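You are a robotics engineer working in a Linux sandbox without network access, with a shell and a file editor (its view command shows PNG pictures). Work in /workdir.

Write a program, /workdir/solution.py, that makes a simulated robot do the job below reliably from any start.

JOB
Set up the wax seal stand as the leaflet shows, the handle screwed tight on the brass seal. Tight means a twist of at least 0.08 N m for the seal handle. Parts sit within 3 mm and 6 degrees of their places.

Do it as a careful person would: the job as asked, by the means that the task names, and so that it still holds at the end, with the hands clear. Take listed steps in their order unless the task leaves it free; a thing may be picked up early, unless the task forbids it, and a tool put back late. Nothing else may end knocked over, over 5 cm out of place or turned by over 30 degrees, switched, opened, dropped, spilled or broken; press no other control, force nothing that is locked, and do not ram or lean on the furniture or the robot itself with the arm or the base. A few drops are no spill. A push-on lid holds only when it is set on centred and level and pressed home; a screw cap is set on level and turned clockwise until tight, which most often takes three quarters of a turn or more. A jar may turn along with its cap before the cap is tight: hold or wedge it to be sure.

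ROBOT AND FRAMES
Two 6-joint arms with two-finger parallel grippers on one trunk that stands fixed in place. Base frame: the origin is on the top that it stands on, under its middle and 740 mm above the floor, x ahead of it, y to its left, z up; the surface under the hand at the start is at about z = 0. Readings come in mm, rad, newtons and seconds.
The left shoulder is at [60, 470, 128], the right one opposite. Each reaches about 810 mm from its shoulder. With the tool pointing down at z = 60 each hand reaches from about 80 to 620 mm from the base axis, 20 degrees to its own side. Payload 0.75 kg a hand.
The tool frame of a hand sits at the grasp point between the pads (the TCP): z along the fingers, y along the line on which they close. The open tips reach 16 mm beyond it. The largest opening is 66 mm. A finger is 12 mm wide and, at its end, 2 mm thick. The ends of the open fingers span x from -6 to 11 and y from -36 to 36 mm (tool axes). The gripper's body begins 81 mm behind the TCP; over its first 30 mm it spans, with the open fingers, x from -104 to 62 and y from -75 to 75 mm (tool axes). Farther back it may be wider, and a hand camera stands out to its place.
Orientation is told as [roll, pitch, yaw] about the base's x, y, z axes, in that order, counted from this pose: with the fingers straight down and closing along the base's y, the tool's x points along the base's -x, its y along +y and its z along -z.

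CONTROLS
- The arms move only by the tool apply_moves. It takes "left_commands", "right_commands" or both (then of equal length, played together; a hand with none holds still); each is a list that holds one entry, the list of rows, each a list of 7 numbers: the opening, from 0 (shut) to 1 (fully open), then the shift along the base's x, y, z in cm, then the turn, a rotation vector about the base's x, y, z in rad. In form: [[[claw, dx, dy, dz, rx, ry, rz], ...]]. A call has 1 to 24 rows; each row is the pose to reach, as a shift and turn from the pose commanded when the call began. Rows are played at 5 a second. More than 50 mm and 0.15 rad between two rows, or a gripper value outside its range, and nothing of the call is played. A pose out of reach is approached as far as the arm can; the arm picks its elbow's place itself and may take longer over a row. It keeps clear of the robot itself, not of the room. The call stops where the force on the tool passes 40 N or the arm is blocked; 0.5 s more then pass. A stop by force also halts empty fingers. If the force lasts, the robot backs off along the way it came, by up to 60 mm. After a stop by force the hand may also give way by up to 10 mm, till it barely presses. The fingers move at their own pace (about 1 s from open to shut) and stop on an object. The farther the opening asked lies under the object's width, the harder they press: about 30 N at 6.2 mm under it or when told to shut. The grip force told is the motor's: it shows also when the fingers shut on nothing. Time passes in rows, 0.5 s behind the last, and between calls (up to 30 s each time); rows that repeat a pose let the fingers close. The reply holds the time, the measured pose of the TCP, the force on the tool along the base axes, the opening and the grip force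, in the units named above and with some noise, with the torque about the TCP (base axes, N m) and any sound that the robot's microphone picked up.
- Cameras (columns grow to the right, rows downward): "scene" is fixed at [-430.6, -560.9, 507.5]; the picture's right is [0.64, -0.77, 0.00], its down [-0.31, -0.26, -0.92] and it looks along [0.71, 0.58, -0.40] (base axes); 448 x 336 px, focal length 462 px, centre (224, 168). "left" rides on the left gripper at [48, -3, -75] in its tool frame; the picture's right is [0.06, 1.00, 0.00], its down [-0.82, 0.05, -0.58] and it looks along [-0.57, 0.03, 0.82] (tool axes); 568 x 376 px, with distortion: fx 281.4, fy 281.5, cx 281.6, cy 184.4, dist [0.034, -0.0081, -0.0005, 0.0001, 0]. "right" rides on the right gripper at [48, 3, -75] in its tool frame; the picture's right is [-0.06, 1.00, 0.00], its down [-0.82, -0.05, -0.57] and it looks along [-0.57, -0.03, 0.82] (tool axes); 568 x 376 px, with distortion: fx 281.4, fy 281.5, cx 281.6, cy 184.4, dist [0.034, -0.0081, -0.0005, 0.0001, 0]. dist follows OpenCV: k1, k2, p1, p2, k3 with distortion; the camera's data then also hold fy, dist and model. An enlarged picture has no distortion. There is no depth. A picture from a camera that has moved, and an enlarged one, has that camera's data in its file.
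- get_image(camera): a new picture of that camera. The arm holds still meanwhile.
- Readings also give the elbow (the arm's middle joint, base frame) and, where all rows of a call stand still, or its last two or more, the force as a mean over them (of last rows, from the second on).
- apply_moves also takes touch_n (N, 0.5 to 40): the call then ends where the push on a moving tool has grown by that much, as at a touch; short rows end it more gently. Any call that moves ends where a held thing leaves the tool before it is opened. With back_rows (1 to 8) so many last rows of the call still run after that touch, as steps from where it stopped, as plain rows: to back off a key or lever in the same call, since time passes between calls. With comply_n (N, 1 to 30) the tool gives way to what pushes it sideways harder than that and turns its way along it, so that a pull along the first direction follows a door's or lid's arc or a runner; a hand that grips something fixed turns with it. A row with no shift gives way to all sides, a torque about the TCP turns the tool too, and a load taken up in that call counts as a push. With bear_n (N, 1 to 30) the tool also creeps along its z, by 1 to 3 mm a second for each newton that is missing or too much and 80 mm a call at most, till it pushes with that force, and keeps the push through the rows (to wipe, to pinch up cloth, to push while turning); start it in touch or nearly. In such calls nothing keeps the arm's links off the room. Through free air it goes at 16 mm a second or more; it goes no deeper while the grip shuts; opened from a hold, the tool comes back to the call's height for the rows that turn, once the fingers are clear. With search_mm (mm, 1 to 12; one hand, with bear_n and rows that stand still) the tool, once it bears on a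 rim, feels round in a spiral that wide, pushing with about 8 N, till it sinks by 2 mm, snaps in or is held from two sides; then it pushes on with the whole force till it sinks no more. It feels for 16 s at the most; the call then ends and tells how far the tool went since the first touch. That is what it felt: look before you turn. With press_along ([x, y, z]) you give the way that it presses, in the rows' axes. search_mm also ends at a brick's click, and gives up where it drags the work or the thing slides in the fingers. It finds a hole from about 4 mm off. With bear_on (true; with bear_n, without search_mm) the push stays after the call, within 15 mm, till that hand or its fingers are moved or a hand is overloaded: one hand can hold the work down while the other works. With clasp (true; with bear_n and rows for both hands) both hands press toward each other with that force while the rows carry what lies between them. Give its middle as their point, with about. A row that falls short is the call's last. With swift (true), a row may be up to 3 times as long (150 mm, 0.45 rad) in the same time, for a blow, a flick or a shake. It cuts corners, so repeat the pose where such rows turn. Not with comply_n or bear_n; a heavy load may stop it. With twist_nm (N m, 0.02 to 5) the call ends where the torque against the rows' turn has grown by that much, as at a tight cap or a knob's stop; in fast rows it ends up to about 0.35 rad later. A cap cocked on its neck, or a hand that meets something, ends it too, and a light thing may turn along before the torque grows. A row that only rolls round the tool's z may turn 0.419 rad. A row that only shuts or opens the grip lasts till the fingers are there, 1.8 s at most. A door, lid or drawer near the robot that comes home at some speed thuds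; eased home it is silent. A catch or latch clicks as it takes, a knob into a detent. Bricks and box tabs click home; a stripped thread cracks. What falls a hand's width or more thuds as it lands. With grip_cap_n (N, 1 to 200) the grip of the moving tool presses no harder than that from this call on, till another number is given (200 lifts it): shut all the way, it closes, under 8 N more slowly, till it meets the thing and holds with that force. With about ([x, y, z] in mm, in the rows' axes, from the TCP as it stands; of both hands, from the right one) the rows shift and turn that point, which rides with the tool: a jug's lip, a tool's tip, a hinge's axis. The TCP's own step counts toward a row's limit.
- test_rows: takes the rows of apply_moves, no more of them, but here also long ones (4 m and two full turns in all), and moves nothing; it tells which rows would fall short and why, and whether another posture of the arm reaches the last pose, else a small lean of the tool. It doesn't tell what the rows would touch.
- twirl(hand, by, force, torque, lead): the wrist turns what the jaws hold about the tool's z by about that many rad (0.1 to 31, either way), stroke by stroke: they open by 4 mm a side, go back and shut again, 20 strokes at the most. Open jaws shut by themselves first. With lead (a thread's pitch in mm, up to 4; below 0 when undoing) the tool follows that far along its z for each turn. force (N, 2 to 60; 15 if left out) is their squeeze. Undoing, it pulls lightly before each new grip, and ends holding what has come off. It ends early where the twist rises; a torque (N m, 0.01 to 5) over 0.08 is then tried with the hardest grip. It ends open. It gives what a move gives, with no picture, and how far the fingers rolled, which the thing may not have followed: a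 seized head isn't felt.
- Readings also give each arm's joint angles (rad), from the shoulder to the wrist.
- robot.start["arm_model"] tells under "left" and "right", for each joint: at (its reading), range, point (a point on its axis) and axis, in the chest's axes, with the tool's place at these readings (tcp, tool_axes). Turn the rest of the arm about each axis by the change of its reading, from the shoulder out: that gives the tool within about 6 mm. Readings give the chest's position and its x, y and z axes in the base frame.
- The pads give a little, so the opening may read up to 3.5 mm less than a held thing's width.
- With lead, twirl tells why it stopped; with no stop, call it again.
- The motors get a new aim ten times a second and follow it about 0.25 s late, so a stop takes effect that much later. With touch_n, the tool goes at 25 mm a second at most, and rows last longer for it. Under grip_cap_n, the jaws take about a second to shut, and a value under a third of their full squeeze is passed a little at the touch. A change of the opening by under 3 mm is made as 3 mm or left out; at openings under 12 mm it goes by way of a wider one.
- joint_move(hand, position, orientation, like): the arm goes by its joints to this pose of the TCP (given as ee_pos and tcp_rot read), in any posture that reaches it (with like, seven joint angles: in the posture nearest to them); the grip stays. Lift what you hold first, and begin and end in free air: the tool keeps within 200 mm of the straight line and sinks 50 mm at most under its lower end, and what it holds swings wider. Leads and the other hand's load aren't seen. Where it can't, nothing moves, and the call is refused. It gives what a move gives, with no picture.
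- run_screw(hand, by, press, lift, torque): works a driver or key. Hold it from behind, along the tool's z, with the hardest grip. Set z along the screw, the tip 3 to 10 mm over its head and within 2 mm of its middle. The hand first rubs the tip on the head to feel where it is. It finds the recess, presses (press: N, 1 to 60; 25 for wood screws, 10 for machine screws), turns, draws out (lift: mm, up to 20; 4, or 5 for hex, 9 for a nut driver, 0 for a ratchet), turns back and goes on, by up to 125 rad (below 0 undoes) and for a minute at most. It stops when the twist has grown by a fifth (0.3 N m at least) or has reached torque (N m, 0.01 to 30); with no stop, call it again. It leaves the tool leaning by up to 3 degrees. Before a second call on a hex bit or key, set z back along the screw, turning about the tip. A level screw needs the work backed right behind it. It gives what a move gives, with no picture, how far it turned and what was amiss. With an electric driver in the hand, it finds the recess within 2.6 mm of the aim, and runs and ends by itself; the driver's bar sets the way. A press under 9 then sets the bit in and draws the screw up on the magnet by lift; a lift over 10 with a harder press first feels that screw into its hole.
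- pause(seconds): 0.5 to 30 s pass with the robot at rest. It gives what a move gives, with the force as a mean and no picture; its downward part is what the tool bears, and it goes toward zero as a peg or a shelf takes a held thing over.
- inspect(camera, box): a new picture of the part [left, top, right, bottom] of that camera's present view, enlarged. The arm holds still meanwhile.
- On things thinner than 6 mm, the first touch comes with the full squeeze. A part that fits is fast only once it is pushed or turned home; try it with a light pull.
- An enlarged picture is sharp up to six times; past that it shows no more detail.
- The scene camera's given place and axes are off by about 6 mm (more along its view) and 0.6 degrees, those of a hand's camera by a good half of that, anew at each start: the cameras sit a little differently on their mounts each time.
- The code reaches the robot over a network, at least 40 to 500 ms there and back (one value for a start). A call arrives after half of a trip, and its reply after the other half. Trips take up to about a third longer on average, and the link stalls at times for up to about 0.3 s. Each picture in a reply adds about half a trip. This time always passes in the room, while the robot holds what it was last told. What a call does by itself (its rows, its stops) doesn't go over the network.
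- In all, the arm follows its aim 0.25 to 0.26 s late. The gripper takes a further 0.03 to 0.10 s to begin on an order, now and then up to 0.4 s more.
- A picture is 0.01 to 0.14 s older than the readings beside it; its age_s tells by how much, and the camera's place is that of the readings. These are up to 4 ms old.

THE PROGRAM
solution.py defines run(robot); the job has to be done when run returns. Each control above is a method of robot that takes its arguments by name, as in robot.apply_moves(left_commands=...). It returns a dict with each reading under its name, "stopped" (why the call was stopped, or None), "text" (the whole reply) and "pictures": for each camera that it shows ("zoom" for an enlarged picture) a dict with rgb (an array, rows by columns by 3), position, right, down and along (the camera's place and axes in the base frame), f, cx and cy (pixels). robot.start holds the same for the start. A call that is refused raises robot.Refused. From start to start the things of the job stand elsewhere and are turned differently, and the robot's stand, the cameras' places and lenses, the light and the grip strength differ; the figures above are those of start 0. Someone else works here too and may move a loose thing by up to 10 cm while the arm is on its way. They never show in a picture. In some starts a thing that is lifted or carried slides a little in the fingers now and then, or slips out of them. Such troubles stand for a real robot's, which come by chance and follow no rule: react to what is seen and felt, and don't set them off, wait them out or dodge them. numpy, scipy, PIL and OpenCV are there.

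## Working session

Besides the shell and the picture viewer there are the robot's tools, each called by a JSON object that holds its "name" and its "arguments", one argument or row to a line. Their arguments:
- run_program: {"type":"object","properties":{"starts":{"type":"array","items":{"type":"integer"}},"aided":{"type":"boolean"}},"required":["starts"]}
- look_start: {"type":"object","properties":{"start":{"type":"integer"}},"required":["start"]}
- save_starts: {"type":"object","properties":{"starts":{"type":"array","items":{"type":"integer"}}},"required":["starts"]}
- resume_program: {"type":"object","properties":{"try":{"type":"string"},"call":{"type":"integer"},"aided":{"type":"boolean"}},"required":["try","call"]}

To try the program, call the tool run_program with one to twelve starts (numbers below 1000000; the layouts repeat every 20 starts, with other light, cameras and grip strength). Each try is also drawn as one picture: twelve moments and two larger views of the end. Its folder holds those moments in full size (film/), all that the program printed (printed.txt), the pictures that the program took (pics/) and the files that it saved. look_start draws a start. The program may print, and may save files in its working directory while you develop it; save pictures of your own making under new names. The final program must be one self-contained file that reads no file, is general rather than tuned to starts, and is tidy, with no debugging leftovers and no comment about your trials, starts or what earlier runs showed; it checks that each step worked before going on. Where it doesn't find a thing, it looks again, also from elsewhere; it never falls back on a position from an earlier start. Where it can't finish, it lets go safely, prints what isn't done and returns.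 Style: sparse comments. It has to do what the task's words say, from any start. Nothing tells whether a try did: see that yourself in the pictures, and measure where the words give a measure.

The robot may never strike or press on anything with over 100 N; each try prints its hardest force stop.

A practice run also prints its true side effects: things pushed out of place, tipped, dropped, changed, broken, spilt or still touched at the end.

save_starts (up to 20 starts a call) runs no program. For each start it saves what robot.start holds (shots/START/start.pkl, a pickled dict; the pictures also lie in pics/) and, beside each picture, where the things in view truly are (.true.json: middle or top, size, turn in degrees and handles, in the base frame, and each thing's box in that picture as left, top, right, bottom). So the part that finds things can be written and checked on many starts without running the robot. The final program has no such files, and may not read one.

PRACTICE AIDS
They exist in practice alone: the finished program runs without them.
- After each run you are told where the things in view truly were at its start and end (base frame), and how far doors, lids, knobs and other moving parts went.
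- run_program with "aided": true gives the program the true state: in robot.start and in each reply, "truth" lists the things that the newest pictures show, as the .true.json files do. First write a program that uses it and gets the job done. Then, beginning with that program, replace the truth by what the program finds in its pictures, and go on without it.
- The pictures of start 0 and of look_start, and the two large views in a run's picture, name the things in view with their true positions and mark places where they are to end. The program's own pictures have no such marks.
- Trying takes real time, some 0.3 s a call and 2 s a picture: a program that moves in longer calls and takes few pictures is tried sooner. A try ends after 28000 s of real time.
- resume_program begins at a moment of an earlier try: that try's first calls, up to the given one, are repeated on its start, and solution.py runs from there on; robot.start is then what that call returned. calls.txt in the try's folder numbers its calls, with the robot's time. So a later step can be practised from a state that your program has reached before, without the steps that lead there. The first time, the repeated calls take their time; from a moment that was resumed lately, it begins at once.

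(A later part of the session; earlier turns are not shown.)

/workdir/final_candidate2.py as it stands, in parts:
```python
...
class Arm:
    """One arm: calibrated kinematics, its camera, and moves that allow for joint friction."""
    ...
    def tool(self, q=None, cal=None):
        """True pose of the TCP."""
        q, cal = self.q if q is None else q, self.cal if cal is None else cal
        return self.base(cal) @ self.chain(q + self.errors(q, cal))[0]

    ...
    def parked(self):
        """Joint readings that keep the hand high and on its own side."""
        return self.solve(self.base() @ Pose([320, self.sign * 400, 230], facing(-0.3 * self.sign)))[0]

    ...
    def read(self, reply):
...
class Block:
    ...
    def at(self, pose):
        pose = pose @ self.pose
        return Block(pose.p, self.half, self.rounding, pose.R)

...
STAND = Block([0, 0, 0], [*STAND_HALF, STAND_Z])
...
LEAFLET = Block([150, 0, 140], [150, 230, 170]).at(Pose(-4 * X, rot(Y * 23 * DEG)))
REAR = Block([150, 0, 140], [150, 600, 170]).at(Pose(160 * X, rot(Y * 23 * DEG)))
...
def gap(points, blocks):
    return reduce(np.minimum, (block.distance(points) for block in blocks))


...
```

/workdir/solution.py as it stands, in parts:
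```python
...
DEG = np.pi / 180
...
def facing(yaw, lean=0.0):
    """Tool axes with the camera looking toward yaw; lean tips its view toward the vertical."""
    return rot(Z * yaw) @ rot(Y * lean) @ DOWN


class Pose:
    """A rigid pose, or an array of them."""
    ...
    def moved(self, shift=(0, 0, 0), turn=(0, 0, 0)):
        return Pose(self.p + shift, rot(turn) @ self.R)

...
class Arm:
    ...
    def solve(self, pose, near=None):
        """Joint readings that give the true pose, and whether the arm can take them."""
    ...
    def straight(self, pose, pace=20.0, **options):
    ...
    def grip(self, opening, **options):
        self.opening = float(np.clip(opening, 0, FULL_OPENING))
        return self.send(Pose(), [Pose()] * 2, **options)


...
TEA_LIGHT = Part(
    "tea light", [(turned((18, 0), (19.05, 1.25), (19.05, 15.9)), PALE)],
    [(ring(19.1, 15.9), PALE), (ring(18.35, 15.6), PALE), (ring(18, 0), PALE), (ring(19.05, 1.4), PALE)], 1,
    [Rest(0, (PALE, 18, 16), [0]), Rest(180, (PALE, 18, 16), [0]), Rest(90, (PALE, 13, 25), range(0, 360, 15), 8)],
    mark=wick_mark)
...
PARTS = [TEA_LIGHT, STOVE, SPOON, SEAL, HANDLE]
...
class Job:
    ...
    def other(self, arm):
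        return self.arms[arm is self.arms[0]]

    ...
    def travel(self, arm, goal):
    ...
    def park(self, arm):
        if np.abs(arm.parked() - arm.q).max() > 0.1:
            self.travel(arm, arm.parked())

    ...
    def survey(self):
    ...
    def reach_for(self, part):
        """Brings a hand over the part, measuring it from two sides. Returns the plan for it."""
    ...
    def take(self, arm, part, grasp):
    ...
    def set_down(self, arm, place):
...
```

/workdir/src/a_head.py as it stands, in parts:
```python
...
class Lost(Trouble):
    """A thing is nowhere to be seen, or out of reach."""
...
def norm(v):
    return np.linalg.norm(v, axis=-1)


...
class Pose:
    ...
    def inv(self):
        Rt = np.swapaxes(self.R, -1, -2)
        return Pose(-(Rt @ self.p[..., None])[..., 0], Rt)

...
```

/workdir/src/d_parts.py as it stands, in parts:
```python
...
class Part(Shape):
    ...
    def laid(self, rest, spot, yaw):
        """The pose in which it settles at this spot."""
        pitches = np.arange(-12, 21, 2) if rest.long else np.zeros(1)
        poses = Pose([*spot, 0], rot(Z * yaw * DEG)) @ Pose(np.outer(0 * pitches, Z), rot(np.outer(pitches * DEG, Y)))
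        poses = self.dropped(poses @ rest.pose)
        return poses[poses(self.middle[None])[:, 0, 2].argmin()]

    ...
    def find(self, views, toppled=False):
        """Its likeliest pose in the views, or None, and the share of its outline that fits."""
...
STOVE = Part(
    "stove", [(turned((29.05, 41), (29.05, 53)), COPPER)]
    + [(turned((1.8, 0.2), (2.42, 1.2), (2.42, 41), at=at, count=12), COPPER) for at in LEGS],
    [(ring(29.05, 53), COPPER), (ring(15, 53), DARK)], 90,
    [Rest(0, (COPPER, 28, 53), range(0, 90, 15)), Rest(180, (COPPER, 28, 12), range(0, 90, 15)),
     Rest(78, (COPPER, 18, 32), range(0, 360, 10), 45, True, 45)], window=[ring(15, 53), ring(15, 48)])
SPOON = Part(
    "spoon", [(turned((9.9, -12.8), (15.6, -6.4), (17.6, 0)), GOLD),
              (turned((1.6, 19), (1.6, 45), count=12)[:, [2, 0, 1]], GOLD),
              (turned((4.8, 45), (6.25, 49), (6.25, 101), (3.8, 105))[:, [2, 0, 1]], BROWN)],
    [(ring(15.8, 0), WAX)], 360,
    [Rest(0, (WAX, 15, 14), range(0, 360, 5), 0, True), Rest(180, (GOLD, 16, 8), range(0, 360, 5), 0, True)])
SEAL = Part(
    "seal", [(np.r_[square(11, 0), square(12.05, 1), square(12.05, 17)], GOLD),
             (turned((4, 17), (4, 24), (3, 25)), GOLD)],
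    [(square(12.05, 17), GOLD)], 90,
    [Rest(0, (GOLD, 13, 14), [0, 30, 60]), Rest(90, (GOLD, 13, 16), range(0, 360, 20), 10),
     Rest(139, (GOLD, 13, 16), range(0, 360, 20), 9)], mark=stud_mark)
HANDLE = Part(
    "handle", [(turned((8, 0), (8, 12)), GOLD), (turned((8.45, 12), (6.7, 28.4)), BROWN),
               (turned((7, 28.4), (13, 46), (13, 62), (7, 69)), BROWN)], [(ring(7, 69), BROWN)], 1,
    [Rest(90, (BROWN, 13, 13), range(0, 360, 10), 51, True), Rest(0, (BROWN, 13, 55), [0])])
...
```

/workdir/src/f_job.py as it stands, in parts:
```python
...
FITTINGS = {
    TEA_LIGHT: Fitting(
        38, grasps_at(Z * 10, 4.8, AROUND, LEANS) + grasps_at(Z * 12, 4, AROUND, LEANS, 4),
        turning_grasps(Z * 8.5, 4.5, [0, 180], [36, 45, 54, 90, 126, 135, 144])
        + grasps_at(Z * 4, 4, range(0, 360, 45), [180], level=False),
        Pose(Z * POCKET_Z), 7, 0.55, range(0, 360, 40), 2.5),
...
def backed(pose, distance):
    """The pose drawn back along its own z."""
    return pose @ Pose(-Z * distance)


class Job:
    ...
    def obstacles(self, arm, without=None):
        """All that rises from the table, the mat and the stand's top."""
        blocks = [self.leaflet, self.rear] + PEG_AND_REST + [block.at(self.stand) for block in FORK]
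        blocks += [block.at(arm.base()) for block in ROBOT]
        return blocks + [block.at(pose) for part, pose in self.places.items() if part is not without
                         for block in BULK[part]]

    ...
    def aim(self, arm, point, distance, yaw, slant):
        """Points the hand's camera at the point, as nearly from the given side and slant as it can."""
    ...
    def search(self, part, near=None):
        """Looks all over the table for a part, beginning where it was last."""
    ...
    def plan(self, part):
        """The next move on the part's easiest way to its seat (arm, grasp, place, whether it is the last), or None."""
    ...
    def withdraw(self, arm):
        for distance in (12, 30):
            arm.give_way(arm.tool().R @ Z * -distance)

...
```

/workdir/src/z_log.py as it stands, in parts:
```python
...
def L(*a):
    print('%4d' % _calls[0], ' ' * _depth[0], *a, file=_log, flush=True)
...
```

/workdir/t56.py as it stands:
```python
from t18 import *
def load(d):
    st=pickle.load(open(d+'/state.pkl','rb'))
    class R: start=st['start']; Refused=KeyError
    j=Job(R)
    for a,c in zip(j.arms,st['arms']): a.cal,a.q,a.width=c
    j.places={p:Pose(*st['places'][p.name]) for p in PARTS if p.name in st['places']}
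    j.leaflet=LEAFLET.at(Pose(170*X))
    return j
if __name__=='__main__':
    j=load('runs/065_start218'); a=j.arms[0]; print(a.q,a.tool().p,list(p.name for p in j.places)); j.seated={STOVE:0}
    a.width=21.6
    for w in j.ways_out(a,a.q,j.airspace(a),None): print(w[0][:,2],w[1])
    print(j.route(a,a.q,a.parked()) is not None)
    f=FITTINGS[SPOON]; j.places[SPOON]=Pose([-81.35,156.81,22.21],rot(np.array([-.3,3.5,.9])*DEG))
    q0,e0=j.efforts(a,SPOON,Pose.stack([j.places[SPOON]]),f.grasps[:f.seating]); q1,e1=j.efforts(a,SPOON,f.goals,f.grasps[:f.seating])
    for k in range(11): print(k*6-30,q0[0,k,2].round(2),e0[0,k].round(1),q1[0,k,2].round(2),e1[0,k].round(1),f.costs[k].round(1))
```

```bash
cd /workdir; for d in 067_start298 067_start258; do echo == $d; awk '/move tea light/{f=1} f{print} f&&/in_place/{exit}' runs/$d/log.txt | grep -vE "refix|find ->" | cut -c1-150; done
```

```text
== 067_start298
  30  move tea light
  30   reach_for tea light
  30    plan -> tea light left grasp [121.43 202.41  28.25] [178.4  -7.   18.7] lean 12 goal [ 0.  0. 23.] [  0.   0. -40.] True
  37     follow tea light 3 [127.75 202.22   7.97] [-0.  -0.   0.7] moved [ 1.08  0.23  0.05 -0.01 -0.02  5.16] 0.72
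  37    measure -> tea light [127.75 202.22   7.97] [-0.  -0.   0.7] tilt 0 0.72
  37   take left tea light 
  38    grip -> 47 47.0
  39    straight -> err [ 1.2  -0.18  4.16] F [-9.1  9.1  1.1] 
  40    straight -> err [-1.33  0.89 -2.65] F [-6.   5.9  1.5] 
  41    straight -> err [ 0.97 -1.06  2.25] F [-10.4  10.2   1.2] 
  42    straight -> err [ 0.06  0.43 -0.57] F [ 2.2 -2.1  4.4] 
  43    grip -> 0 36.6
  44    straight -> err [-0.21  0.1  -2.82] F [ 1.8 -2.4 -6.7] 
  46     gripped -> tea light* [-1.78 -0.55  0.96  1.34 -4.01  0.96] 0.57
  46    check_hold -> tea light part [125.93 203.21  17.33] [1.7 4.5 0.2] stand [0. 0. 0.] [0. 0. 0.]
  46   seat left 
  50     gripped -> tea light [0.26 0.01 0.25 0.07 0.16 1.1 ] 0.41
  50    check_hold -> tea light part [-0.41  0.26 52.95] [ -0.3   0.2 -40.9] stand [0.2 0.2 0. ] [ 0.  0. -0.]
  51    straight -> err [ 0.95  0.46 -0.36] F [ 1.6 -1.8  5.4] 
  52    straight -> err [-1.24  0.28 -1.67] F [-4.1 11.1  2.2] 
  54     gripped -> tea light [0.06 0.04 0.1  0.04 0.15 0.25] 0.42
  54    check_hold -> tea light part [-1.11  0.49 35.22] [  0.1   0.2 -40.2] stand [0.21 0.13 0.  ] [ 0.  0. -0.]
  55    straight -> err [ 1.37 -0.31  1.23] F [-4.7  9.4  1.9] 
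  56    straight -> err [0.66 0.37 0.37] F [ 4.6 -9.2  2.7] 
  57    straight -> err [-0.35  0.48 -2.05] F [ 1.9 -4.1  3.9] 
  58    straight -> err [-0.8  -0.99  0.14] F [-2.1  5.7 -5.7] 
  59    straight -> err [-0.18  0.88 -6.04] F [  8.7 -22.5  -1.6] 
  60    straight -> err [ 0.12  0.56 -0.35] F [-1.1  4.6 -5.3] 
  61    straight -> err [-0.9  -0.66  1.49] F [-2.9  8.3 -0.7] 
  62    straight -> err [-0.26 -1.15  0.02] F [ 2.5 -8.8  3.1] 
  63    straight -> err [ 0.19  0.31 -0.58] F [ 0.7 -3.9 -6.1] 
  64    straight -> err [-0.33  1.16  0.27] F [-4.5 10.4 -1.9] 
  66     gripped -> tea light [ -1.86   0.24  -1.03   0.39 -10.1   -0.22] 0.58
  66    check_hold -> tea light part [-1.62  2.73 26.78] [  3.4   9.7 -40. ] stand [ 0.18  0.25 -0.  ] [0. 0. 0.]
  67    straight -> err [ 0.22 -1.34  1.38] F [  8.1 -19.   -2.9] 
  67    let_go left
  68     grip -> 47 46.4
  69     straight -> err [ 2.78  1.1  -0.86] F [  6.7 -17.6  -4.4] 
  70     straight -> err [1.49 0.07 0.2 ] F [  6.2 -16.2  -3.3] 
  72       fit tea light moved [ 0.14  0.09  0.7  -0.18 -0.01 -0.08] 0.42
  77       fit tea light moved [ 0.31  0.12  0.46 -0.55 -0.47 -0.09] 0.34
  79       fit tea light moved [ 0.53 -0.09 -0.06 -1.48 -1.35  0.43] 0.34
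  83       fit tea light moved [ 0.41 -0.17  0.04 -1.97 -1.48  0.62] 0.32
  83   in_place -> False tea light miss [  1.58  -2.42   3.45 -12.4   -8.77  -2.75]
== 067_start258
  32  move tea light
  32   reach_for tea light
  32    plan -> tea light left grasp [121.6  202.84  28.31] [178.3  -8.5  18.7] lean 12 goal [ 0.  0. 23.] [  0.   0. -40.] True
  37      follow handle 2 [ -28.42 -311.11    7.93] [ 34.6  79.  -37.7] moved [-0.19 -3.6  -1.42 -0.75 -1.32  3.36] 0.61
  37     measure -> handle [ -28.42 -311.11    7.93] [ 34.6  79.  -37.7] tilt 84 0.61
  41     follow tea light 3 [127.42 202.46   8.04] [-0.  -0.  -0.5] moved [ 0.58  0.11  0.06 -0.02 -0.02  4.94] 0.82
  41    measure -> tea light [127.42 202.46   8.04] [-0.  -0.  -0.5] tilt 0 0.82
  41   take left tea light 
  42    grip -> 47 47.0
  43    straight -> err [1.72 0.62 5.18] F [-9.7  8.9  1. ] 
  44    straight -> err [1.54 1.1  0.93] F [ 0.7 -1.3  4.9] 
  45    straight -> err [ 0.26  0.19 -0.76] F [-0.8  0.9  4.9] 
  46    straight -> err [ 0.12 -0.03  0.68] F [ 0.3 -0.5  5. ] 
  47    grip -> 0 36.3
  48    straight -> err [-0.5  -0.31 -5.35] F [ 0.3  0.7 -8. ] 
  50     gripped -> tea light* [-1.14 -0.27  0.82  1.33 -2.01  1.47] 0.53
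  50    check_hold -> tea light part [126.32 202.43  15.33] [ 2.   2.5 -1.5] stand [0. 0. 0.] [0. 0. 0.]
  50   seat left 
  54     gripped -> tea light [ 2.55  0.41  0.12 -0.5  -1.81  0.02] 0.50
  54    check_hold -> tea light part [ 3.9  -1.37 54.91] [ -0.2   1.9 -40. ] stand [ 0.16  0.23 -0.  ] [ 0. -0.  0.]
  55    straight -> err [ 0.75  1.46 -8.76] F [  9.7 -22.5  -0.4] 
  56    straight -> err [ 0.18  0.39 -0.46] F [  7.3 -19.   -1.8] 
  58     gripped -> tea light [ 0.06  0.    0.   -0.01  0.26 -0.35] 0.57
  58    check_hold -> tea light part [ 0.62  0.7  36.74] [ -0.1  -0.3 -39.4] stand [ 0.13  0.19 -0.  ] [ 0. -0. -0.]
  59    straight -> err [-1.25 -0.04  2.85] F [-5.9 11.9 -2.2] 
  60    straight -> err [-0.01  0.02  0.48] F [ 2.5 -6.4  4.2] 
  61    straight -> err [ 0.36 -0.04  4.76] F [-6.1 19.4 -1.8] 
  62    straight -> err [-0.68  0.15 -0.73] F [ 3.3 -5.5  3.9] 
  63    straight -> err [ 0.17 -0.63 -2.31] F [ 3.5 -6.3 -2.4] 
  64    straight -> err [-0.43 -0.51  0.14] F [ 2.7 -7.1 -3.1] 
  65    straight -> err [ 0.18 -0.48  1.56] F [  3.6 -11.5   2.3] 
  66    straight -> err [1.36 0.19 2.93] F [-1.1  1.2  2.1] 
  67    straight -> err [0.89 1.27 0.91] F [ 1.9 -3.2  5.8] 
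  68    straight -> err [-0.29 -0.51  0.24] F [-3.2  9.8  2.5] 
  69    straight -> err [-0.94 -1.02 -2.12] F [-1.4  4.2 -6.1] 
  70    straight -> err [ 1.08  0.47 -1.44] F [  6.1 -17.7   0.1] 
  71    straight -> err [-0.48  1.17 -1.09] F [-1.   5.8 -1.1] 
  72    straight -> err [-0.56  0.48  1.62] F [-7.1 16.6 -2.8] 
  73    straight -> err [-0.1  -0.66  3.25] F [-8.1 17.1 -1.1] 
  74    straight -> err [ 1.54 -1.75  3.68] F [-0.4 -1.2  5. ] 
  75    straight -> err [-0.19  0.99 -5.47] F [ 3.3 -8.5 -3.9] 
  76    straight -> err [-3.03 -0.53 -2.59] F [ 1.7 -1.4 -6.7] 
  78     gripped -> tea light [-0.02 -0.01  0.   -0.04 -0.02 -0.1 ] 0.60
  78    check_hold -> tea light part [-2.8  -0.29 34.34] [  0.1   0.4 -40.1] stand [ 0.08  0.2  -0.  ] [ 0.  -0.   0.1]
  79    straight -> err [-2.47 -0.35  0.39] F [  3.6 -10.8   2.5] 
  80    straight -> err [1.05 0.83 0.73] F [ 2.2 -9.9  2.6] 
  81    straight -> err [ 1.09 -1.05  1.18] F [ 1.8 -4.1  1.8] 
  82    straight -> err [-1.34  2.03 -0.92] F [ 1.6 -4.5  4.7] 
  83    straight -> err [ 0.18 -0.23 -1.91] F [-1.6  2.4 -7.5] 
  84    straight -> err [ 0.45  0.03 -2.36] F [  8.3 -22.5  -1. ] 
  85    straight -> err [ 0.16 -0.15  0.66] F [  8.5 -20.4  -0.7] 
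  86    straight -> err [-1.03  0.49 -1.95] F [  7.6 -17.7   0.8] 
  87    straight -> err [-1.08  0.61 -0.87] F [ 0.6 -2.2 -0.5] 
  88    straight -> err [-0.78  0.41  0.04] F [-4.7 10.  -3.5] 
  89    straight -> err [ 2.19 -1.79  4.19] F [ 0.1  1.3 -8.2] 
  90    straight -> err [ 0.35 -0.36 -0.45] F [  8.4 -22.6   0.2] 
  91    straight -> err [-0.14  0.09  0.06] F [  7.9 -21.3  -0.5] 
  92    straight -> err [-0.38  1.34 -2.15] F [ 3.9 -9.5  0.5] 
  93    straight -> err [-0.26  0.86  2.27] F [-4.7 12.7 -4.3] 
  94    straight -> err [ 1.14 -2.19  6.63] F [-0.4  1.2  1.6] 
  95    straight -> err [-0.47  0.91 -2.29] F [-2.6  6.3 -5.8] 
  96    straight -> err [ 1.54 -0.56  0.77] F [-2.7  6.2 -3.1] 
  98     gripped -> tea light [-0.02 -0.    0.   -0.01  0.06  0.1 ] 0.55
  98    check_hold -> tea light part [ 1.57 -0.39 37.92] [ -0.2  -0.4 -40.2] stand [ 0.17  0.19 -0.  ] [ 0. -0. -0.]
  99    straight -> err [1.01 0.22 2.31] F [  6.5 -14.8   1.8] 
 100    straight -> err [-0.37 -0.25  0.91] F [ 1.6 -3.5  5.8] 
 101    straight -> err [-0.49  0.62 -0.25] F [-7.8 17.9 -1.3] 
 102    straight -> err [-0.04  0.29 -0.54] F [-8.4 19.  -0.9] 
 103    straight -> err [ 0.16 -1.22  2.65] F [-5.6 12.5  4.4] 
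 105     gripped -> tea light [ 0.08  0.   -0.03 -0.02  0.19 -0.22] 0.60
 105    check_hold -> tea light part [ 0.43 -0.94 28.81] [ -0.3  -0.4 -40.1] stand [ 0.13  0.2  -0.  ] [ 0. -0.  0.]
 106    straight -> err [ 0.49  0.28 -5.72] F [-0.7  1.  -5.2] 
 107    straight -> err [-0.25  1.02 -4.13] F [ 3.5 -5.3 -4.1] 
 108    straight -> err [-0.66  0.82 -0.82] F [ 1.7 -1.6 -5. ] 
 109    straight -> err [-0.55 -0.25  1.75] F [-6.  11.4 -1.2] 
 110    straight -> err [ 0.58  0.86 -1.34] F [-6.7 15.8 -1.8] 
 111    straight -> err [ 1.07 -1.42  0.29] F [-1.   3.  -6.9] 
 112    straight -> err [-0.76 -0.37 -1.41] F [ 10.2 -21.3  -0.7] 
 113    straight -> err [-0.76  1.07 -3.16] F [  6.8 -18.8   0.6] 
 114    straight -> err [-0.53  0.7   0.75] F [-4.9 10.3 -4.2] 
 115    straight -> err [ 2.96 -0.95  5.87] F [-2.2  5.5  0.5] 
 116    straight -> err [ 1.96  1.45 -0.7 ] F [  9.2 -21.4  -0.2] 
 117    straight -> err [-0.84  0.25 -3.43] F [ 1.8 -0.1 -7.9] 
 118    straight -> err [-0.69 -0.67  1.11] F [-3.  10.9 -3.9] 
 120     gripped -> tea light [ 0.08  0.01 -0.06 -0.01 -0.35 -0.42] 0.60
 120    check_hold -> tea light part [-0.65 -0.64 38.16] [ -0.4   0.4 -39.6] stand [ 0.2  0.2 -0. ] [ 0. -0.  0.]
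 121    straight -> err [-0.16  0.24  0.23] F [ 4.6 -9.8  3.1] 
 122    straight -> err [-0.15  0.29  0.66] F [ 4.2 -7.5  1.2] 
 123    straight -> err [0.06 0.14 0.69] F [ 3.5 -8.6  2.2] 
 124    straight -> err [-0.25  0.64  0.61] F [ 3.1 -8.3  2.7] 
 126     gripped -> tea light [-0.02  0.01 -0.03  0.01  0.4   0.04] 0.64
 126    check_hold -> tea light part [-0.06  0.98 26.61] [ -0.3  -0.8 -40. ] stand [ 0.27  0.08 -0.  ] [0.  0.  0.1]
 127    straight -> err [-0.49 -0.89  5.8 ] F [-3.8 11.   1. ] 
 128    straight -> err [ 0.57 -2.4   4.61] F [  3.6 -11.3  12.4] 
 128    let_go left
 129     grip -> 47 47.5
 130     straight -> err [ -1.09   1.88 -10.58] F [  6.4 -17.5  -2.9] 
 131     straight -> err [-0.42 -1.89 -0.16] F [ 0.7  0.1 -7.5] 
 133       fit tea light moved [-0.44  0.54  0.28 -0.14  0.05  0.08] 0.42
 138       fit tea light moved [-0.38  0.49  0.49 -0.3  -0.03  0.12] 0.34
 140       fit tea light moved [-0.27  0.41  0.56 -0.52 -0.14  0.22] 0.31
 144       fit tea light moved [-0.25  0.38  0.64 -0.74 -0.22  0.3 ] 0.30
 144   in_place -> False tea light miss [  0.64  -2.99   4.91 -14.85  -4.49  -3.03]
```

```bash
cd /workdir; cat > src/dev_push.py <<'E'


_rng = np.random.default_rng()
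def _push(job):
    arm = job.arms[1]; job.park(job.other(arm)); arm.grip(0)
    x = _rng.uniform(-8, 8); R = facing(90 * DEG)
    job.travel(arm, arm.solve(Pose([x, -110, 80], R))[0])
    arm.straight(Pose([x, -110, 34], R), 10); arm.straight(Pose([x, -80, 34], R), 5); arm.straight(Pose([x, -90, 80], R), 10)
    arm.grip(66); job.park(arm); L('PUSHED')
_when = [PARTS[_rng.integers(1, 4)]]
_mv = Job.move
def _mv2(job, part):
    if part is _when[0]:
        _when[0] = None; _push(job)
    return _mv(job, part)
Job.move = _mv2
def BEFORE(job):
    job.survey()
    arm, grasp, place, final = job.reach_for(TEA_LIGHT)
    if final:
        job.take(arm, TEA_LIGHT, grasp)
        job.set_down(arm, place.moved([_rng.uniform(-15, 15), -36, 7]))
        job.places.pop(TEA_LIGHT); L('TOPPLED on stand')
E
cat mk.sh; ./mk.sh src/z_log.py src/dev_push.py; tail -3 solution.py
```

```text
#!/bin/sh
cd /workdir; cat src/a_head.py src/b_view.py src/c_arm.py src/d_parts.py src/e_room.py src/f_job.py "$@" > solution.py; python3 -c "import solution" 
        job.take(arm, TEA_LIGHT, grasp)
        job.set_down(arm, place.moved([_rng.uniform(-15, 15), -36, 7]))
        job.places.pop(TEA_LIGHT); L('TOPPLED on stand')
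```

{"name": "run_program", "arguments": {
  "starts": [479,482,484,486,487]
}}

```text
start 479: the program ran to its end; ended at 921 s after 573 calls; force stops 0; side effects: none; picture: runs/068_start479/film.png
truly, at the start (base frame, mm): tea light middle [374.0, 1.0, 15.0], turned 173.0 degrees; wax stove middle [272.0, -212.0, 35.0], turned -146.0 degrees; melting spoon middle [215.0, 223.0, 15.0], turned 165.0 degrees; brass seal middle [147.0, -163.0, 21.0], turned 148.0 degrees; seal handle middle [366.0, -271.0, 20.0], turned -166.0 degrees; marble stand middle [245.0, -25.0, 47.0], turned -90.0 degrees; wax seal board middle [265.0, -25.0, 10.0], turned -90.0 degrees; wax seal stand leaflet middle [553.0, -113.0, 133.0], turned -91.0 degrees
truly, at the end (base frame, mm): tea light middle [246.0, -8.0, 30.0], turned 175.0 degrees; wax stove middle [246.0, -8.0, 50.0], turned -89.0 degrees; melting spoon middle [246.0, 35.0, 80.0], turned -90.0 degrees; brass seal middle [247.0, -76.0, 36.0], turned 178.0 degrees; seal handle middle [247.0, -76.0, 75.0], turned 19.0 degrees; jute twine middle [580.0, -455.0, 37.0], turned 90.0 degrees; envelope pack middle [570.0, 465.0, 10.0], turned -83.0 degrees; wax seal stand leaflet middle [553.0, -113.0, 133.0], turned -91.0 degrees; wax seal board middle [265.0, -24.0, 10.0], turned -90.0 degrees

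start 482: the program ran to its end; ended at 964 s after 678 calls; force stops 0; side effects: none; picture: runs/068_start482/film.png
truly, at the start (base frame, mm): tea light middle [306.0, 90.0, 15.0], turned 148.0 degrees; wax stove middle [301.0, -110.0, 35.0], turned 121.0 degrees; melting spoon middle [155.0, 246.0, 15.0], turned 25.0 degrees; brass seal middle [107.0, -220.0, 21.0], turned 28.0 degrees; seal handle middle [276.0, -206.0, 20.0], turned 94.0 degrees; wax seal stand leaflet middle [484.0, 8.0, 133.0], turned -94.0 degrees; marble stand middle [195.0, 25.0, 47.0], turned -90.0 degrees; wax seal board middle [215.0, 25.0, 10.0], turned -90.0 degrees; jute twine middle [530.0, -405.0, 37.0], turned 90.0 degrees
truly, at the end (base frame, mm): tea light middle [195.0, 41.0, 30.0], turned 149.0 degrees; wax stove middle [195.0, 41.0, 50.0], turned -180.0 degrees; melting spoon middle [195.0, 85.0, 80.0], turned -89.0 degrees; brass seal middle [195.0, -26.0, 36.0], turned 88.0 degrees; seal handle middle [195.0, -26.0, 75.0], turned 108.0 degrees; jute twine middle [530.0, -405.0, 37.0], turned 90.0 degrees; envelope pack middle [520.0, 515.0, 10.0], turned -83.0 degrees; marble stand middle [195.0, 42.0, 47.0], turned -90.0 degrees; wax seal board middle [215.0, 26.0, 10.0], turned -90.0 degrees; wax seal stand leaflet middle [484.0, 8.0, 133.0], turned -94.0 degrees

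start 484: the program ran to its end; ended at 854 s after 524 calls; force stops 0; side effects: none; picture: runs/068_start484/film.png
truly, at the start (base frame, mm): tea light middle [256.0, 159.0, 15.0], turned -71.0 degrees; wax stove middle [357.0, -197.0, 35.0], turned 124.0 degrees; melting spoon middle [140.0, 169.0, 12.0], turned -74.0 degrees; seal handle middle [161.0, -193.0, 19.0], turned -178.0 degrees; wax seal stand leaflet middle [524.0, 43.0, 133.0], turned -87.0 degrees; marble stand middle [245.0, -25.0, 47.0], turned -90.0 degrees; wax seal board middle [265.0, -25.0, 10.0], turned -90.0 degrees; jute twine middle [580.0, -455.0, 37.0], turned 90.0 degrees
truly, at the end (base frame, mm): tea light middle [247.0, -9.0, 30.0], turned -47.0 degrees; wax stove middle [247.0, -9.0, 50.0], turned -180.0 degrees; melting spoon middle [247.0, 35.0, 80.0], turned -89.0 degrees; brass seal middle [248.0, -77.0, 36.0], turned 89.0 degrees; seal handle middle [248.0, -77.0, 75.0], turned 144.0 degrees; jute twine middle [580.0, -455.0, 37.0], turned 90.0 degrees; wax seal stand leaflet middle [524.0, 43.0, 133.0], turned -87.0 degrees; wax seal board middle [265.0, -25.0, 10.0], turned -90.0 degrees

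start 486: the program ran to its end; ended at 886 s after 536 calls; force stops 0; side effects: none; picture: runs/068_start486/film.png
truly, at the start (base frame, mm): tea light middle [344.0, 138.0, 15.0], turned 166.0 degrees; wax stove middle [367.0, 25.0, 35.0], turned -9.0 degrees; melting spoon middle [265.0, 290.0, 11.0], turned 161.0 degrees; brass seal middle [152.0, 124.0, 21.0], turned 175.0 degrees; seal handle middle [176.0, -10.0, 20.0], turned 67.0 degrees; marble stand middle [245.0, 25.0, 47.0], turned -90.0 degrees; wax seal board middle [265.0, 25.0, 10.0], turned -90.0 degrees; wax seal stand leaflet middle [521.0, -5.0, 133.0], turned -92.0 degrees; envelope pack middle [570.0, 515.0, 10.0], turned -83.0 degrees
truly, at the end (base frame, mm): tea light middle [248.0, 41.0, 30.0], turned 169.0 degrees; wax stove middle [248.0, 42.0, 50.0], turned -1.0 degrees; melting spoon middle [248.0, 86.0, 80.0], turned -90.0 degrees; brass seal middle [248.0, -26.0, 36.0], turned 89.0 degrees; seal handle middle [248.0, -26.0, 75.0], turned -5.0 degrees; jute twine middle [580.0, -405.0, 37.0], turned 90.0 degrees; marble stand middle [248.0, 42.0, 47.0], turned -90.0 degrees; wax seal board middle [265.0, 25.0, 10.0], turned -90.0 degrees

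start 487: the program ran to its end; ended at 1052 s after 715 calls; force stops 0; side effects: none; picture: runs/068_start487/film.png
truly, at the start (base frame, mm): tea light middle [265.0, 135.0, 15.0], turned 14.0 degrees; wax stove middle [310.0, 57.0, 35.0], turned 27.0 degrees; melting spoon middle [106.0, 125.0, 15.0], turned -86.0 degrees; brass seal middle [124.0, -55.0, 21.0], turned 166.0 degrees; seal handle middle [105.0, -250.0, 19.0], turned 7.0 degrees; wax seal stand leaflet middle [505.0, 73.0, 133.0], turned -91.0 degrees; marble stand middle [195.0, -25.0, 47.0], turned -90.0 degrees; wax seal board middle [215.0, -25.0, 10.0], turned -90.0 degrees; jute twine middle [530.0, -455.0, 37.0], turned 90.0 degrees; envelope pack middle [520.0, 465.0, 10.0], turned -83.0 degrees
truly, at the end (base frame, mm): tea light middle [197.0, -10.0, 30.0], turned -25.0 degrees; wax stove middle [196.0, -10.0, 50.0], turned 0.0 degrees; melting spoon middle [196.0, 34.0, 80.0], turned -89.0 degrees; brass seal middle [197.0, -77.0, 36.0], turned -2.0 degrees; seal handle middle [197.0, -77.0, 75.0], turned -165.0 degrees; jute twine middle [530.0, -455.0, 37.0], turned 90.0 degrees; wax seal stand leaflet middle [505.0, 73.0, 133.0], turned -91.0 degrees
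```

```bash
cd /workdir; cat runs/068_*/printed.txt; for d in runs/068_*; do echo == $d; grep -aE "TOPPL|PUSHED|TROUBLE|FAR|in_place|search [a-z]+( light)? $|seat [lr]" $d/log.txt | sed 's/  */ /g; s/in_place -> True \([a-z ]*\) miss.*/OK \1/' | cut -c1-70 | awk '{k=$2 $4} k!=p||$4!="FAR"{print} {p=k}' | tr '\n' '|'; echo; done
```

```text
== runs/068_start479
 60 TOPPLED on stand| 93 seat right | 123 OK tea light| 133 PUSHED| 148 seat right | 180 measure_stand -> FAR [ 1.78 16.2 0. ] [ 0. -0. 0.3]| 192 OK stove| 209 seat left | 214 measure_stand -> FAR [ 1.73 16.78 0. ] [ 0. -0. 0.2]| 236 OK spoon| 253 seat right | 257 measure_stand -> FAR [ 1.85 16.06 0. ] [ 0. -0. 0.2]| 297 OK seal| 377 seat right | 381 measure_stand -> FAR [ 1.72 16.01 0. ] [ 0. -0. 0.2]| 418 OK handle| 559 OK spoon| 564 OK handle|
== runs/068_start482
 56 TOPPLED on stand| 82 seat left | 112 OK tea light| 133 seat right | 160 OK stove| 181 seat left | 201 OK spoon| 209 PUSHED| 217 search seal | 239 seat right | 367 seat TROUBLE the seal did not go in| 367 move TROUBLE the seal did not go in| 385 measure_stand -> FAR [ 0.28 16.25 0. ] [-0. -0. 0.2]| 389 OK spoon| 408 seat right | 412 measure_stand -> FAR [ 0.29 16.16 0. ] [-0. -0. 0.1]| 448 OK seal| 495 seat right | 499 measure_stand -> FAR [ 0.56 15.92 0. ] [ 0. -0. 0.1]| 515 OK handle| 664 OK spoon| 669 OK handle|
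== runs/068_start484
 58 TOPPLED on stand| 92 seat right | 170 OK tea light| 180 PUSHED| 197 seat right | 201 measure_stand -> FAR [ 1.88 16.26 0. ] [ 0. -0. 0.7]| 227 OK stove| 245 seat left | 249 measure_stand -> FAR [ 1.71 16.46 0. ] [ 0. -0. 0.7]| 264 OK spoon| 280 seat right | 284 measure_stand -> FAR [ 1.84 16.22 0. ] [ 0. -0. 0.6]| 299 OK seal| 347 seat right | 351 measure_stand -> FAR [ 1.9 16.08 0. ] [ 0. -0. 0.7]| 367 OK handle| 510 OK spoon| 515 OK handle|
== runs/068_start486
 57 TOPPLED on stand| 82 seat left | 106 OK tea light| 118 PUSHED| 139 seat left | 143 measure_stand -> FAR [ 2.73 16.88 -0. ] [-0. 0. 0.1]| 192 OK stove| 208 seat left | 213 measure_stand -> FAR [ 2.68 16.82 -0. ] [-0. 0. 0.]| 230 OK spoon| 248 measure_stand -> FAR [ 2.58 17.09 -0. ] [ 0. -0. 0.2]| 248 seat left | 253 measure_stand -> FAR [ 2.79 16.7 -0. ] [ 0. -0. 0.]| 275 OK seal| 295 measure_stand -> FAR [ 2.46 16.74 -0. ] [ 0. -0. 0.1]| 323 seat right | 327 measure_stand -> FAR [ 2.82 16.62 -0. ] [ 0. -0. -0.]| 343 OK handle| 366 tighten TROUBLE the right hand fell short| 378 OK spoon| 384 OK handle| 521 OK spoon| 527 OK handle|
== runs/068_start487
 58 TOPPLED on stand| 80 seat right | 126 OK tea light| 144 seat left | 195 OK stove| 211 seat left | 230 OK spoon| 241 PUSHED| 256 seat right | 377 seat TROUBLE the seal did not go in| 377 move TROUBLE the seal did not go in| 396 measure_stand -> FAR [ 1.33 15.72 -0. ] [-0. 0. 0.2]| 400 OK spoon| 417 seat right | 422 measure_stand -> FAR [ 1.56 15.29 -0. ] [0. 0. 0.1]| 437 OK seal| 457 check_hold TROUBLE the handle has swung in the fingers| 457 take TROUBLE the handle has swung in the fingers| 457 move TROUBLE the handle has swung in the fingers| 467 OK spoon| 472 OK seal| 472 search handle | 530 seat right | 534 measure_stand -> FAR [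 1.55 15.2 -0. ] [ 0. -0. 0.2]| 549 OK handle| 701 OK spoon| 706 OK handle|
```

```bash
cd /workdir; ./mk.sh; ls shots | head -30 | tr '\n' ' '; ls t*.py | tr '\n' ' '; python3 - <<'E'
import glob,re,numpy as np
seen={}
for f in sorted(glob.glob('runs/06[4-7]_*/log.txt')+glob.glob('runs/05*/log.txt')):
    n=int(f.split('start')[1].split('/')[0])%20
    if n in seen: continue
    t=open(f,errors='ignore').read(); t=t[:t.find(' move ')]
    d={m[0]:m[1] for m in re.findall(r'find -> ([a-z ]+) \[(.*?)\]',t)}
    b=re.search(r'base \[(.*?)\]',t); l=re.search(r'leaflet \[(.*?)\]',t)
    if len(d)==5 and b and l: seen[n]=(b.group(1),l.group(1),d)
for n in sorted(seen):
    b,l,d=seen[n]; r=lambda s:' '.join('%4.0f'%float(x) for x in s.split()[:2])
    print('%2d'%n,r(b),'|',r(l),'|',' | '.join(r(v) for v in d.values()))
E
```

```text
0 1 10 11 12 13 14 15 16 17 18 189 19 2 3 300 301 302 303 304 305 306 307 308 309 310 311 312 313 314 t1.py t10.py t11.py t12.py t13.py t14.py t15.py t16.py t17.py t18.py t19.py t2.py t20.py t21.py t22.py t23.py t24.py t25.py t26.py t27.py t28.py t29.py t3.py t30.py t31.py t32.py t33.py t34.py t35.py t36.py t37.py t38.py t39.py t4.py t40.py t41.py t42.py t43.py t44.py t45.py t46.py t47.py t48.py t49.py t5.py t50.py t51.py t52.py t53.py t54.py t55.py t56.py t57.py t58.py t59.py t6.py t60.py t61.py t62.py t63.py t7.py t8.py t9.py  0 -196   72 |  194  -50 |   86   44 |  122 -120 |   25  283 |  -92 -117 |  -61 -120
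 1 -246  -24 |  189  -60 |   89  160 |  112   10 |  -32  202 | -109 -255 |  -52 -159
 2 -205  -30 |  197  -10 |  111   65 |  106 -135 |   -0  240 |  -87 -245 |   78 -197
 3 -195  -26 |  190   60 |   95  -17 |   86 -163 |   88  240 |  -71 -209 |   86 -284
 4 -243   25 |  184   70 |   12  184 |  112 -172 |  -92  153 | -101 -138 |  -94 -217
 5 -241   76 |  204  -79 |   82  146 |  114   17 |  -90  217 |  -13 -136 |   23 -297
 6 -253  -29 |  183  -30 |  100  113 |  122    0 |  -22  279 |  -93   97 |  -54   -3
 7 -187   28 |  218  110 |   70  160 |  115   82 |  -86  107 |  -71  -30 |  -58 -212
 8 -197  -27 |  192   69 |   16  206 |  100    4 |  -69  198 |  -70  -70 |  -49 -251
 9 -191   27 |  209   30 |   95  217 |  136  -29 |  -15  152 |   -3 -218 |  103 -242
10 -196  -27 |  181  140 |   38  209 |  104  -87 |  -84  246 |   76 -256 |  -66  -97
11 -244   25 |  208  -50 |  124  -67 |   96 -196 |  156  248 |  -83  138 |   24 -191
13 -294  -24 |  216  -60 |  107  155 |    9 -172 |  -51  265 |  -39 -269 |  -67 -176
14 -197  -24 |  190   90 |  103   72 |  103 -111 | -129  170 |  -78 -158 | -140 -311
15 -191  -26 |  226  -10 |  102  -83 |  119   75 |    5  184 |   18 -269 |  -75 -171
16 -256  -25 |  199  -20 |  100   63 |   18 -175 |    5  238 |  -98 -212 |   94 -272
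17 -197   24 |  203  -40 |  140   30 |  100  -49 |  -68  210 |  -19 -127 |  -36 -162
18 -299   72 |  186  -60 |  127  202 |  121 -215 |  -82  156 |   -3 -172 |  166 -218
19 -248   31 |  214  -90 |  129   26 |   28 -187 |  -72  259 |  -98 -138 |   88 -254
```

```bash
cd /workdir; cat > t64.py <<'E'
from t56 import *
import time
rng=np.random.default_rng(int(sys.argv[1])); j=load('runs/067_start479')
BOX={TEA_LIGHT:([0,-110],[140,225]),STOVE:([0,-220],[136,110]),SPOON:([-110,110],[130,280]),SEAL:([-110,-270],[80,150]),HANDLE:([-110,-300],[130,0])}
thin=[]
def follow(self,path,*a,**k): self.q=np.array(path[-1]); return None
Arm.follow=follow; Arm.look=lambda self,box=None: True; Arm.fix=lambda self,v: v
_route=Job.route
def route(self,arm,s,g):
    r=_route(self,arm,s,g); last.append(r[0]); return r
Job.route=route
_travel=Job.travel
def travel(self,arm,g):
    last.clear(); _travel(self,arm,g)
    best=max(last[0],min(last[1:])) if len(last)>1 else last[0]
    if best<7: thin.append((round(best,1),stage[0]))
Job.travel=travel; last=[]; stage=['']
t0=time.time()
for n in range(int(sys.argv[2])):
    bx,by=-rng.choice([195,245,295]),rng.choice([-75,-25,25,75],p=[.1,.35,.35,.2])
    for a in j.arms: a.cal[18:20]=bx,by; a.q=a.parked(); a.width=66
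    j.leaflet=LEAFLET.at(Pose([rng.uniform(180,225),rng.uniform(-90,140),0])); j.rear=REAR; j.places={}; j.seated={}; j.held=None
    for p in PARTS:
        while True:
            pose=p.laid(p.rests[0],rng.uniform(*BOX[p]),rng.uniform(0,360)); pts=pose(p.points[::3])
            if gap(pts,j.obstacles(j.arms[0])+[STAND]).min()>14 and norm(pose.p[:2]-[bx,by])<470: break
        j.places[p]=pose
    thin.clear(); out=[]; first={p:j.places[p] for p in PARTS}
    for p in PARTS:
        for mv in range(5):
            try:
                stage[0]=p.name+' plan'; plan=j.plan(p)
                if not plan and j.places[p].p[0]>100: j.rear=REAR.at(Pose(100*X)); plan=j.plan(p)
                if not plan: raise Lost('no plan')
                a,g,place,final=plan; pose=j.places[p]; a.width=66
                sight=(pose@g).R@-X; stage[0]=p.name+' aim'
                if not j.aim(a,pose(p.middle[None])[0],190,np.arctan2(sight[1],sight[0])/DEG+70,30): out.append(p.name+' no aside')
                stage[0]=p.name+' approach'; j.travel(a,a.solve(backed(pose@g,45))[0])
                a.straight(pose@g); a.width=FITTINGS[p].width; j.held,j.carrier,j.hold=p,a,g.inv()
                a.straight(a.tool().moved(Z*14)); stage[0]=p.name+' carry'
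                j.travel(a,a.solve(place.moved(Z*(FITTINGS[p].entry+22 if final else 25))@g)[0])
                a.straight(place@g); j.held=None; j.places[p]=place; a.width+=9; j.withdraw(a)
                if final: j.seated[p]=place; break
            except Trouble as e:
                out.append('%s: %s %s'%(stage[0],e,j.places[p].p.round())); j.held=None
                if isinstance(e,Lost): j.places[p]=j.seated[p]=FITTINGS[p].goals[0]; break
                j.failures[p][j.choice[1]]+=1
                for a in j.arms: a.q=a.parked()
        else: out.append(p.name+' LOOPS'); j.places[p]=j.seated[p]=FITTINGS[p].goals[0]
        if mv>1: out.append('%s %d moves'%(p.name,mv+1))
    for p in PARTS: j.failures[p][:]=0
    if out or thin: print(n,bx,by,out,thin,flush=True)
print('done',time.time()-t0)
E
(timeout 500 python3 t64.py 1 40 > o1.txt 2>&1 &) ; timeout 500 python3 t64.py 2 40 > o2.txt 2>&1; sleep 15; cat o1.txt o2.txt | sed 's/np.float64//g' | cut -c1-330
```

```text
5 -195 75 ['handle 3 moves'] []
17 -245 75 ['handle 3 moves'] []
19 -295 25 ['handle 3 moves'] []
20 -195 75 ['handle 3 moves'] []
22 -245 25 ['handle 3 moves'] []
24 -195 -25 ['handle 3 moves'] []
```

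```bash
cd /workdir; pkill -f t64.py; wc -l o1.txt o2.txt; ./mk.sh; awk 'length>120' solution.py; python3 -m pyflakes solution.py 2>&1 | head; python3 - <<'E'
import re,ast
s=open('/workdir/solution.py').read(); t=ast.parse(s)
names=[n.name for n in ast.walk(t) if isinstance(n,(ast.FunctionDef,ast.ClassDef))]+[x.id for n in t.body if isinstance(n,ast.Assign) for tt in n.targets for x in ast.walk(tt) if isinstance(x,ast.Name)]
print([n for n in set(names) if len(re.findall(r'\b%s\b'%n,s))<2])
E
cp solution.py final_candidate3.py; wc -l solution.py
```

```text
  5 o1.txt
  1 o2.txt
  6 total
python3.13: No module named pyflakes
['__getitem__', 'run', '__matmul__', '__call__']
1850 solution.py
```

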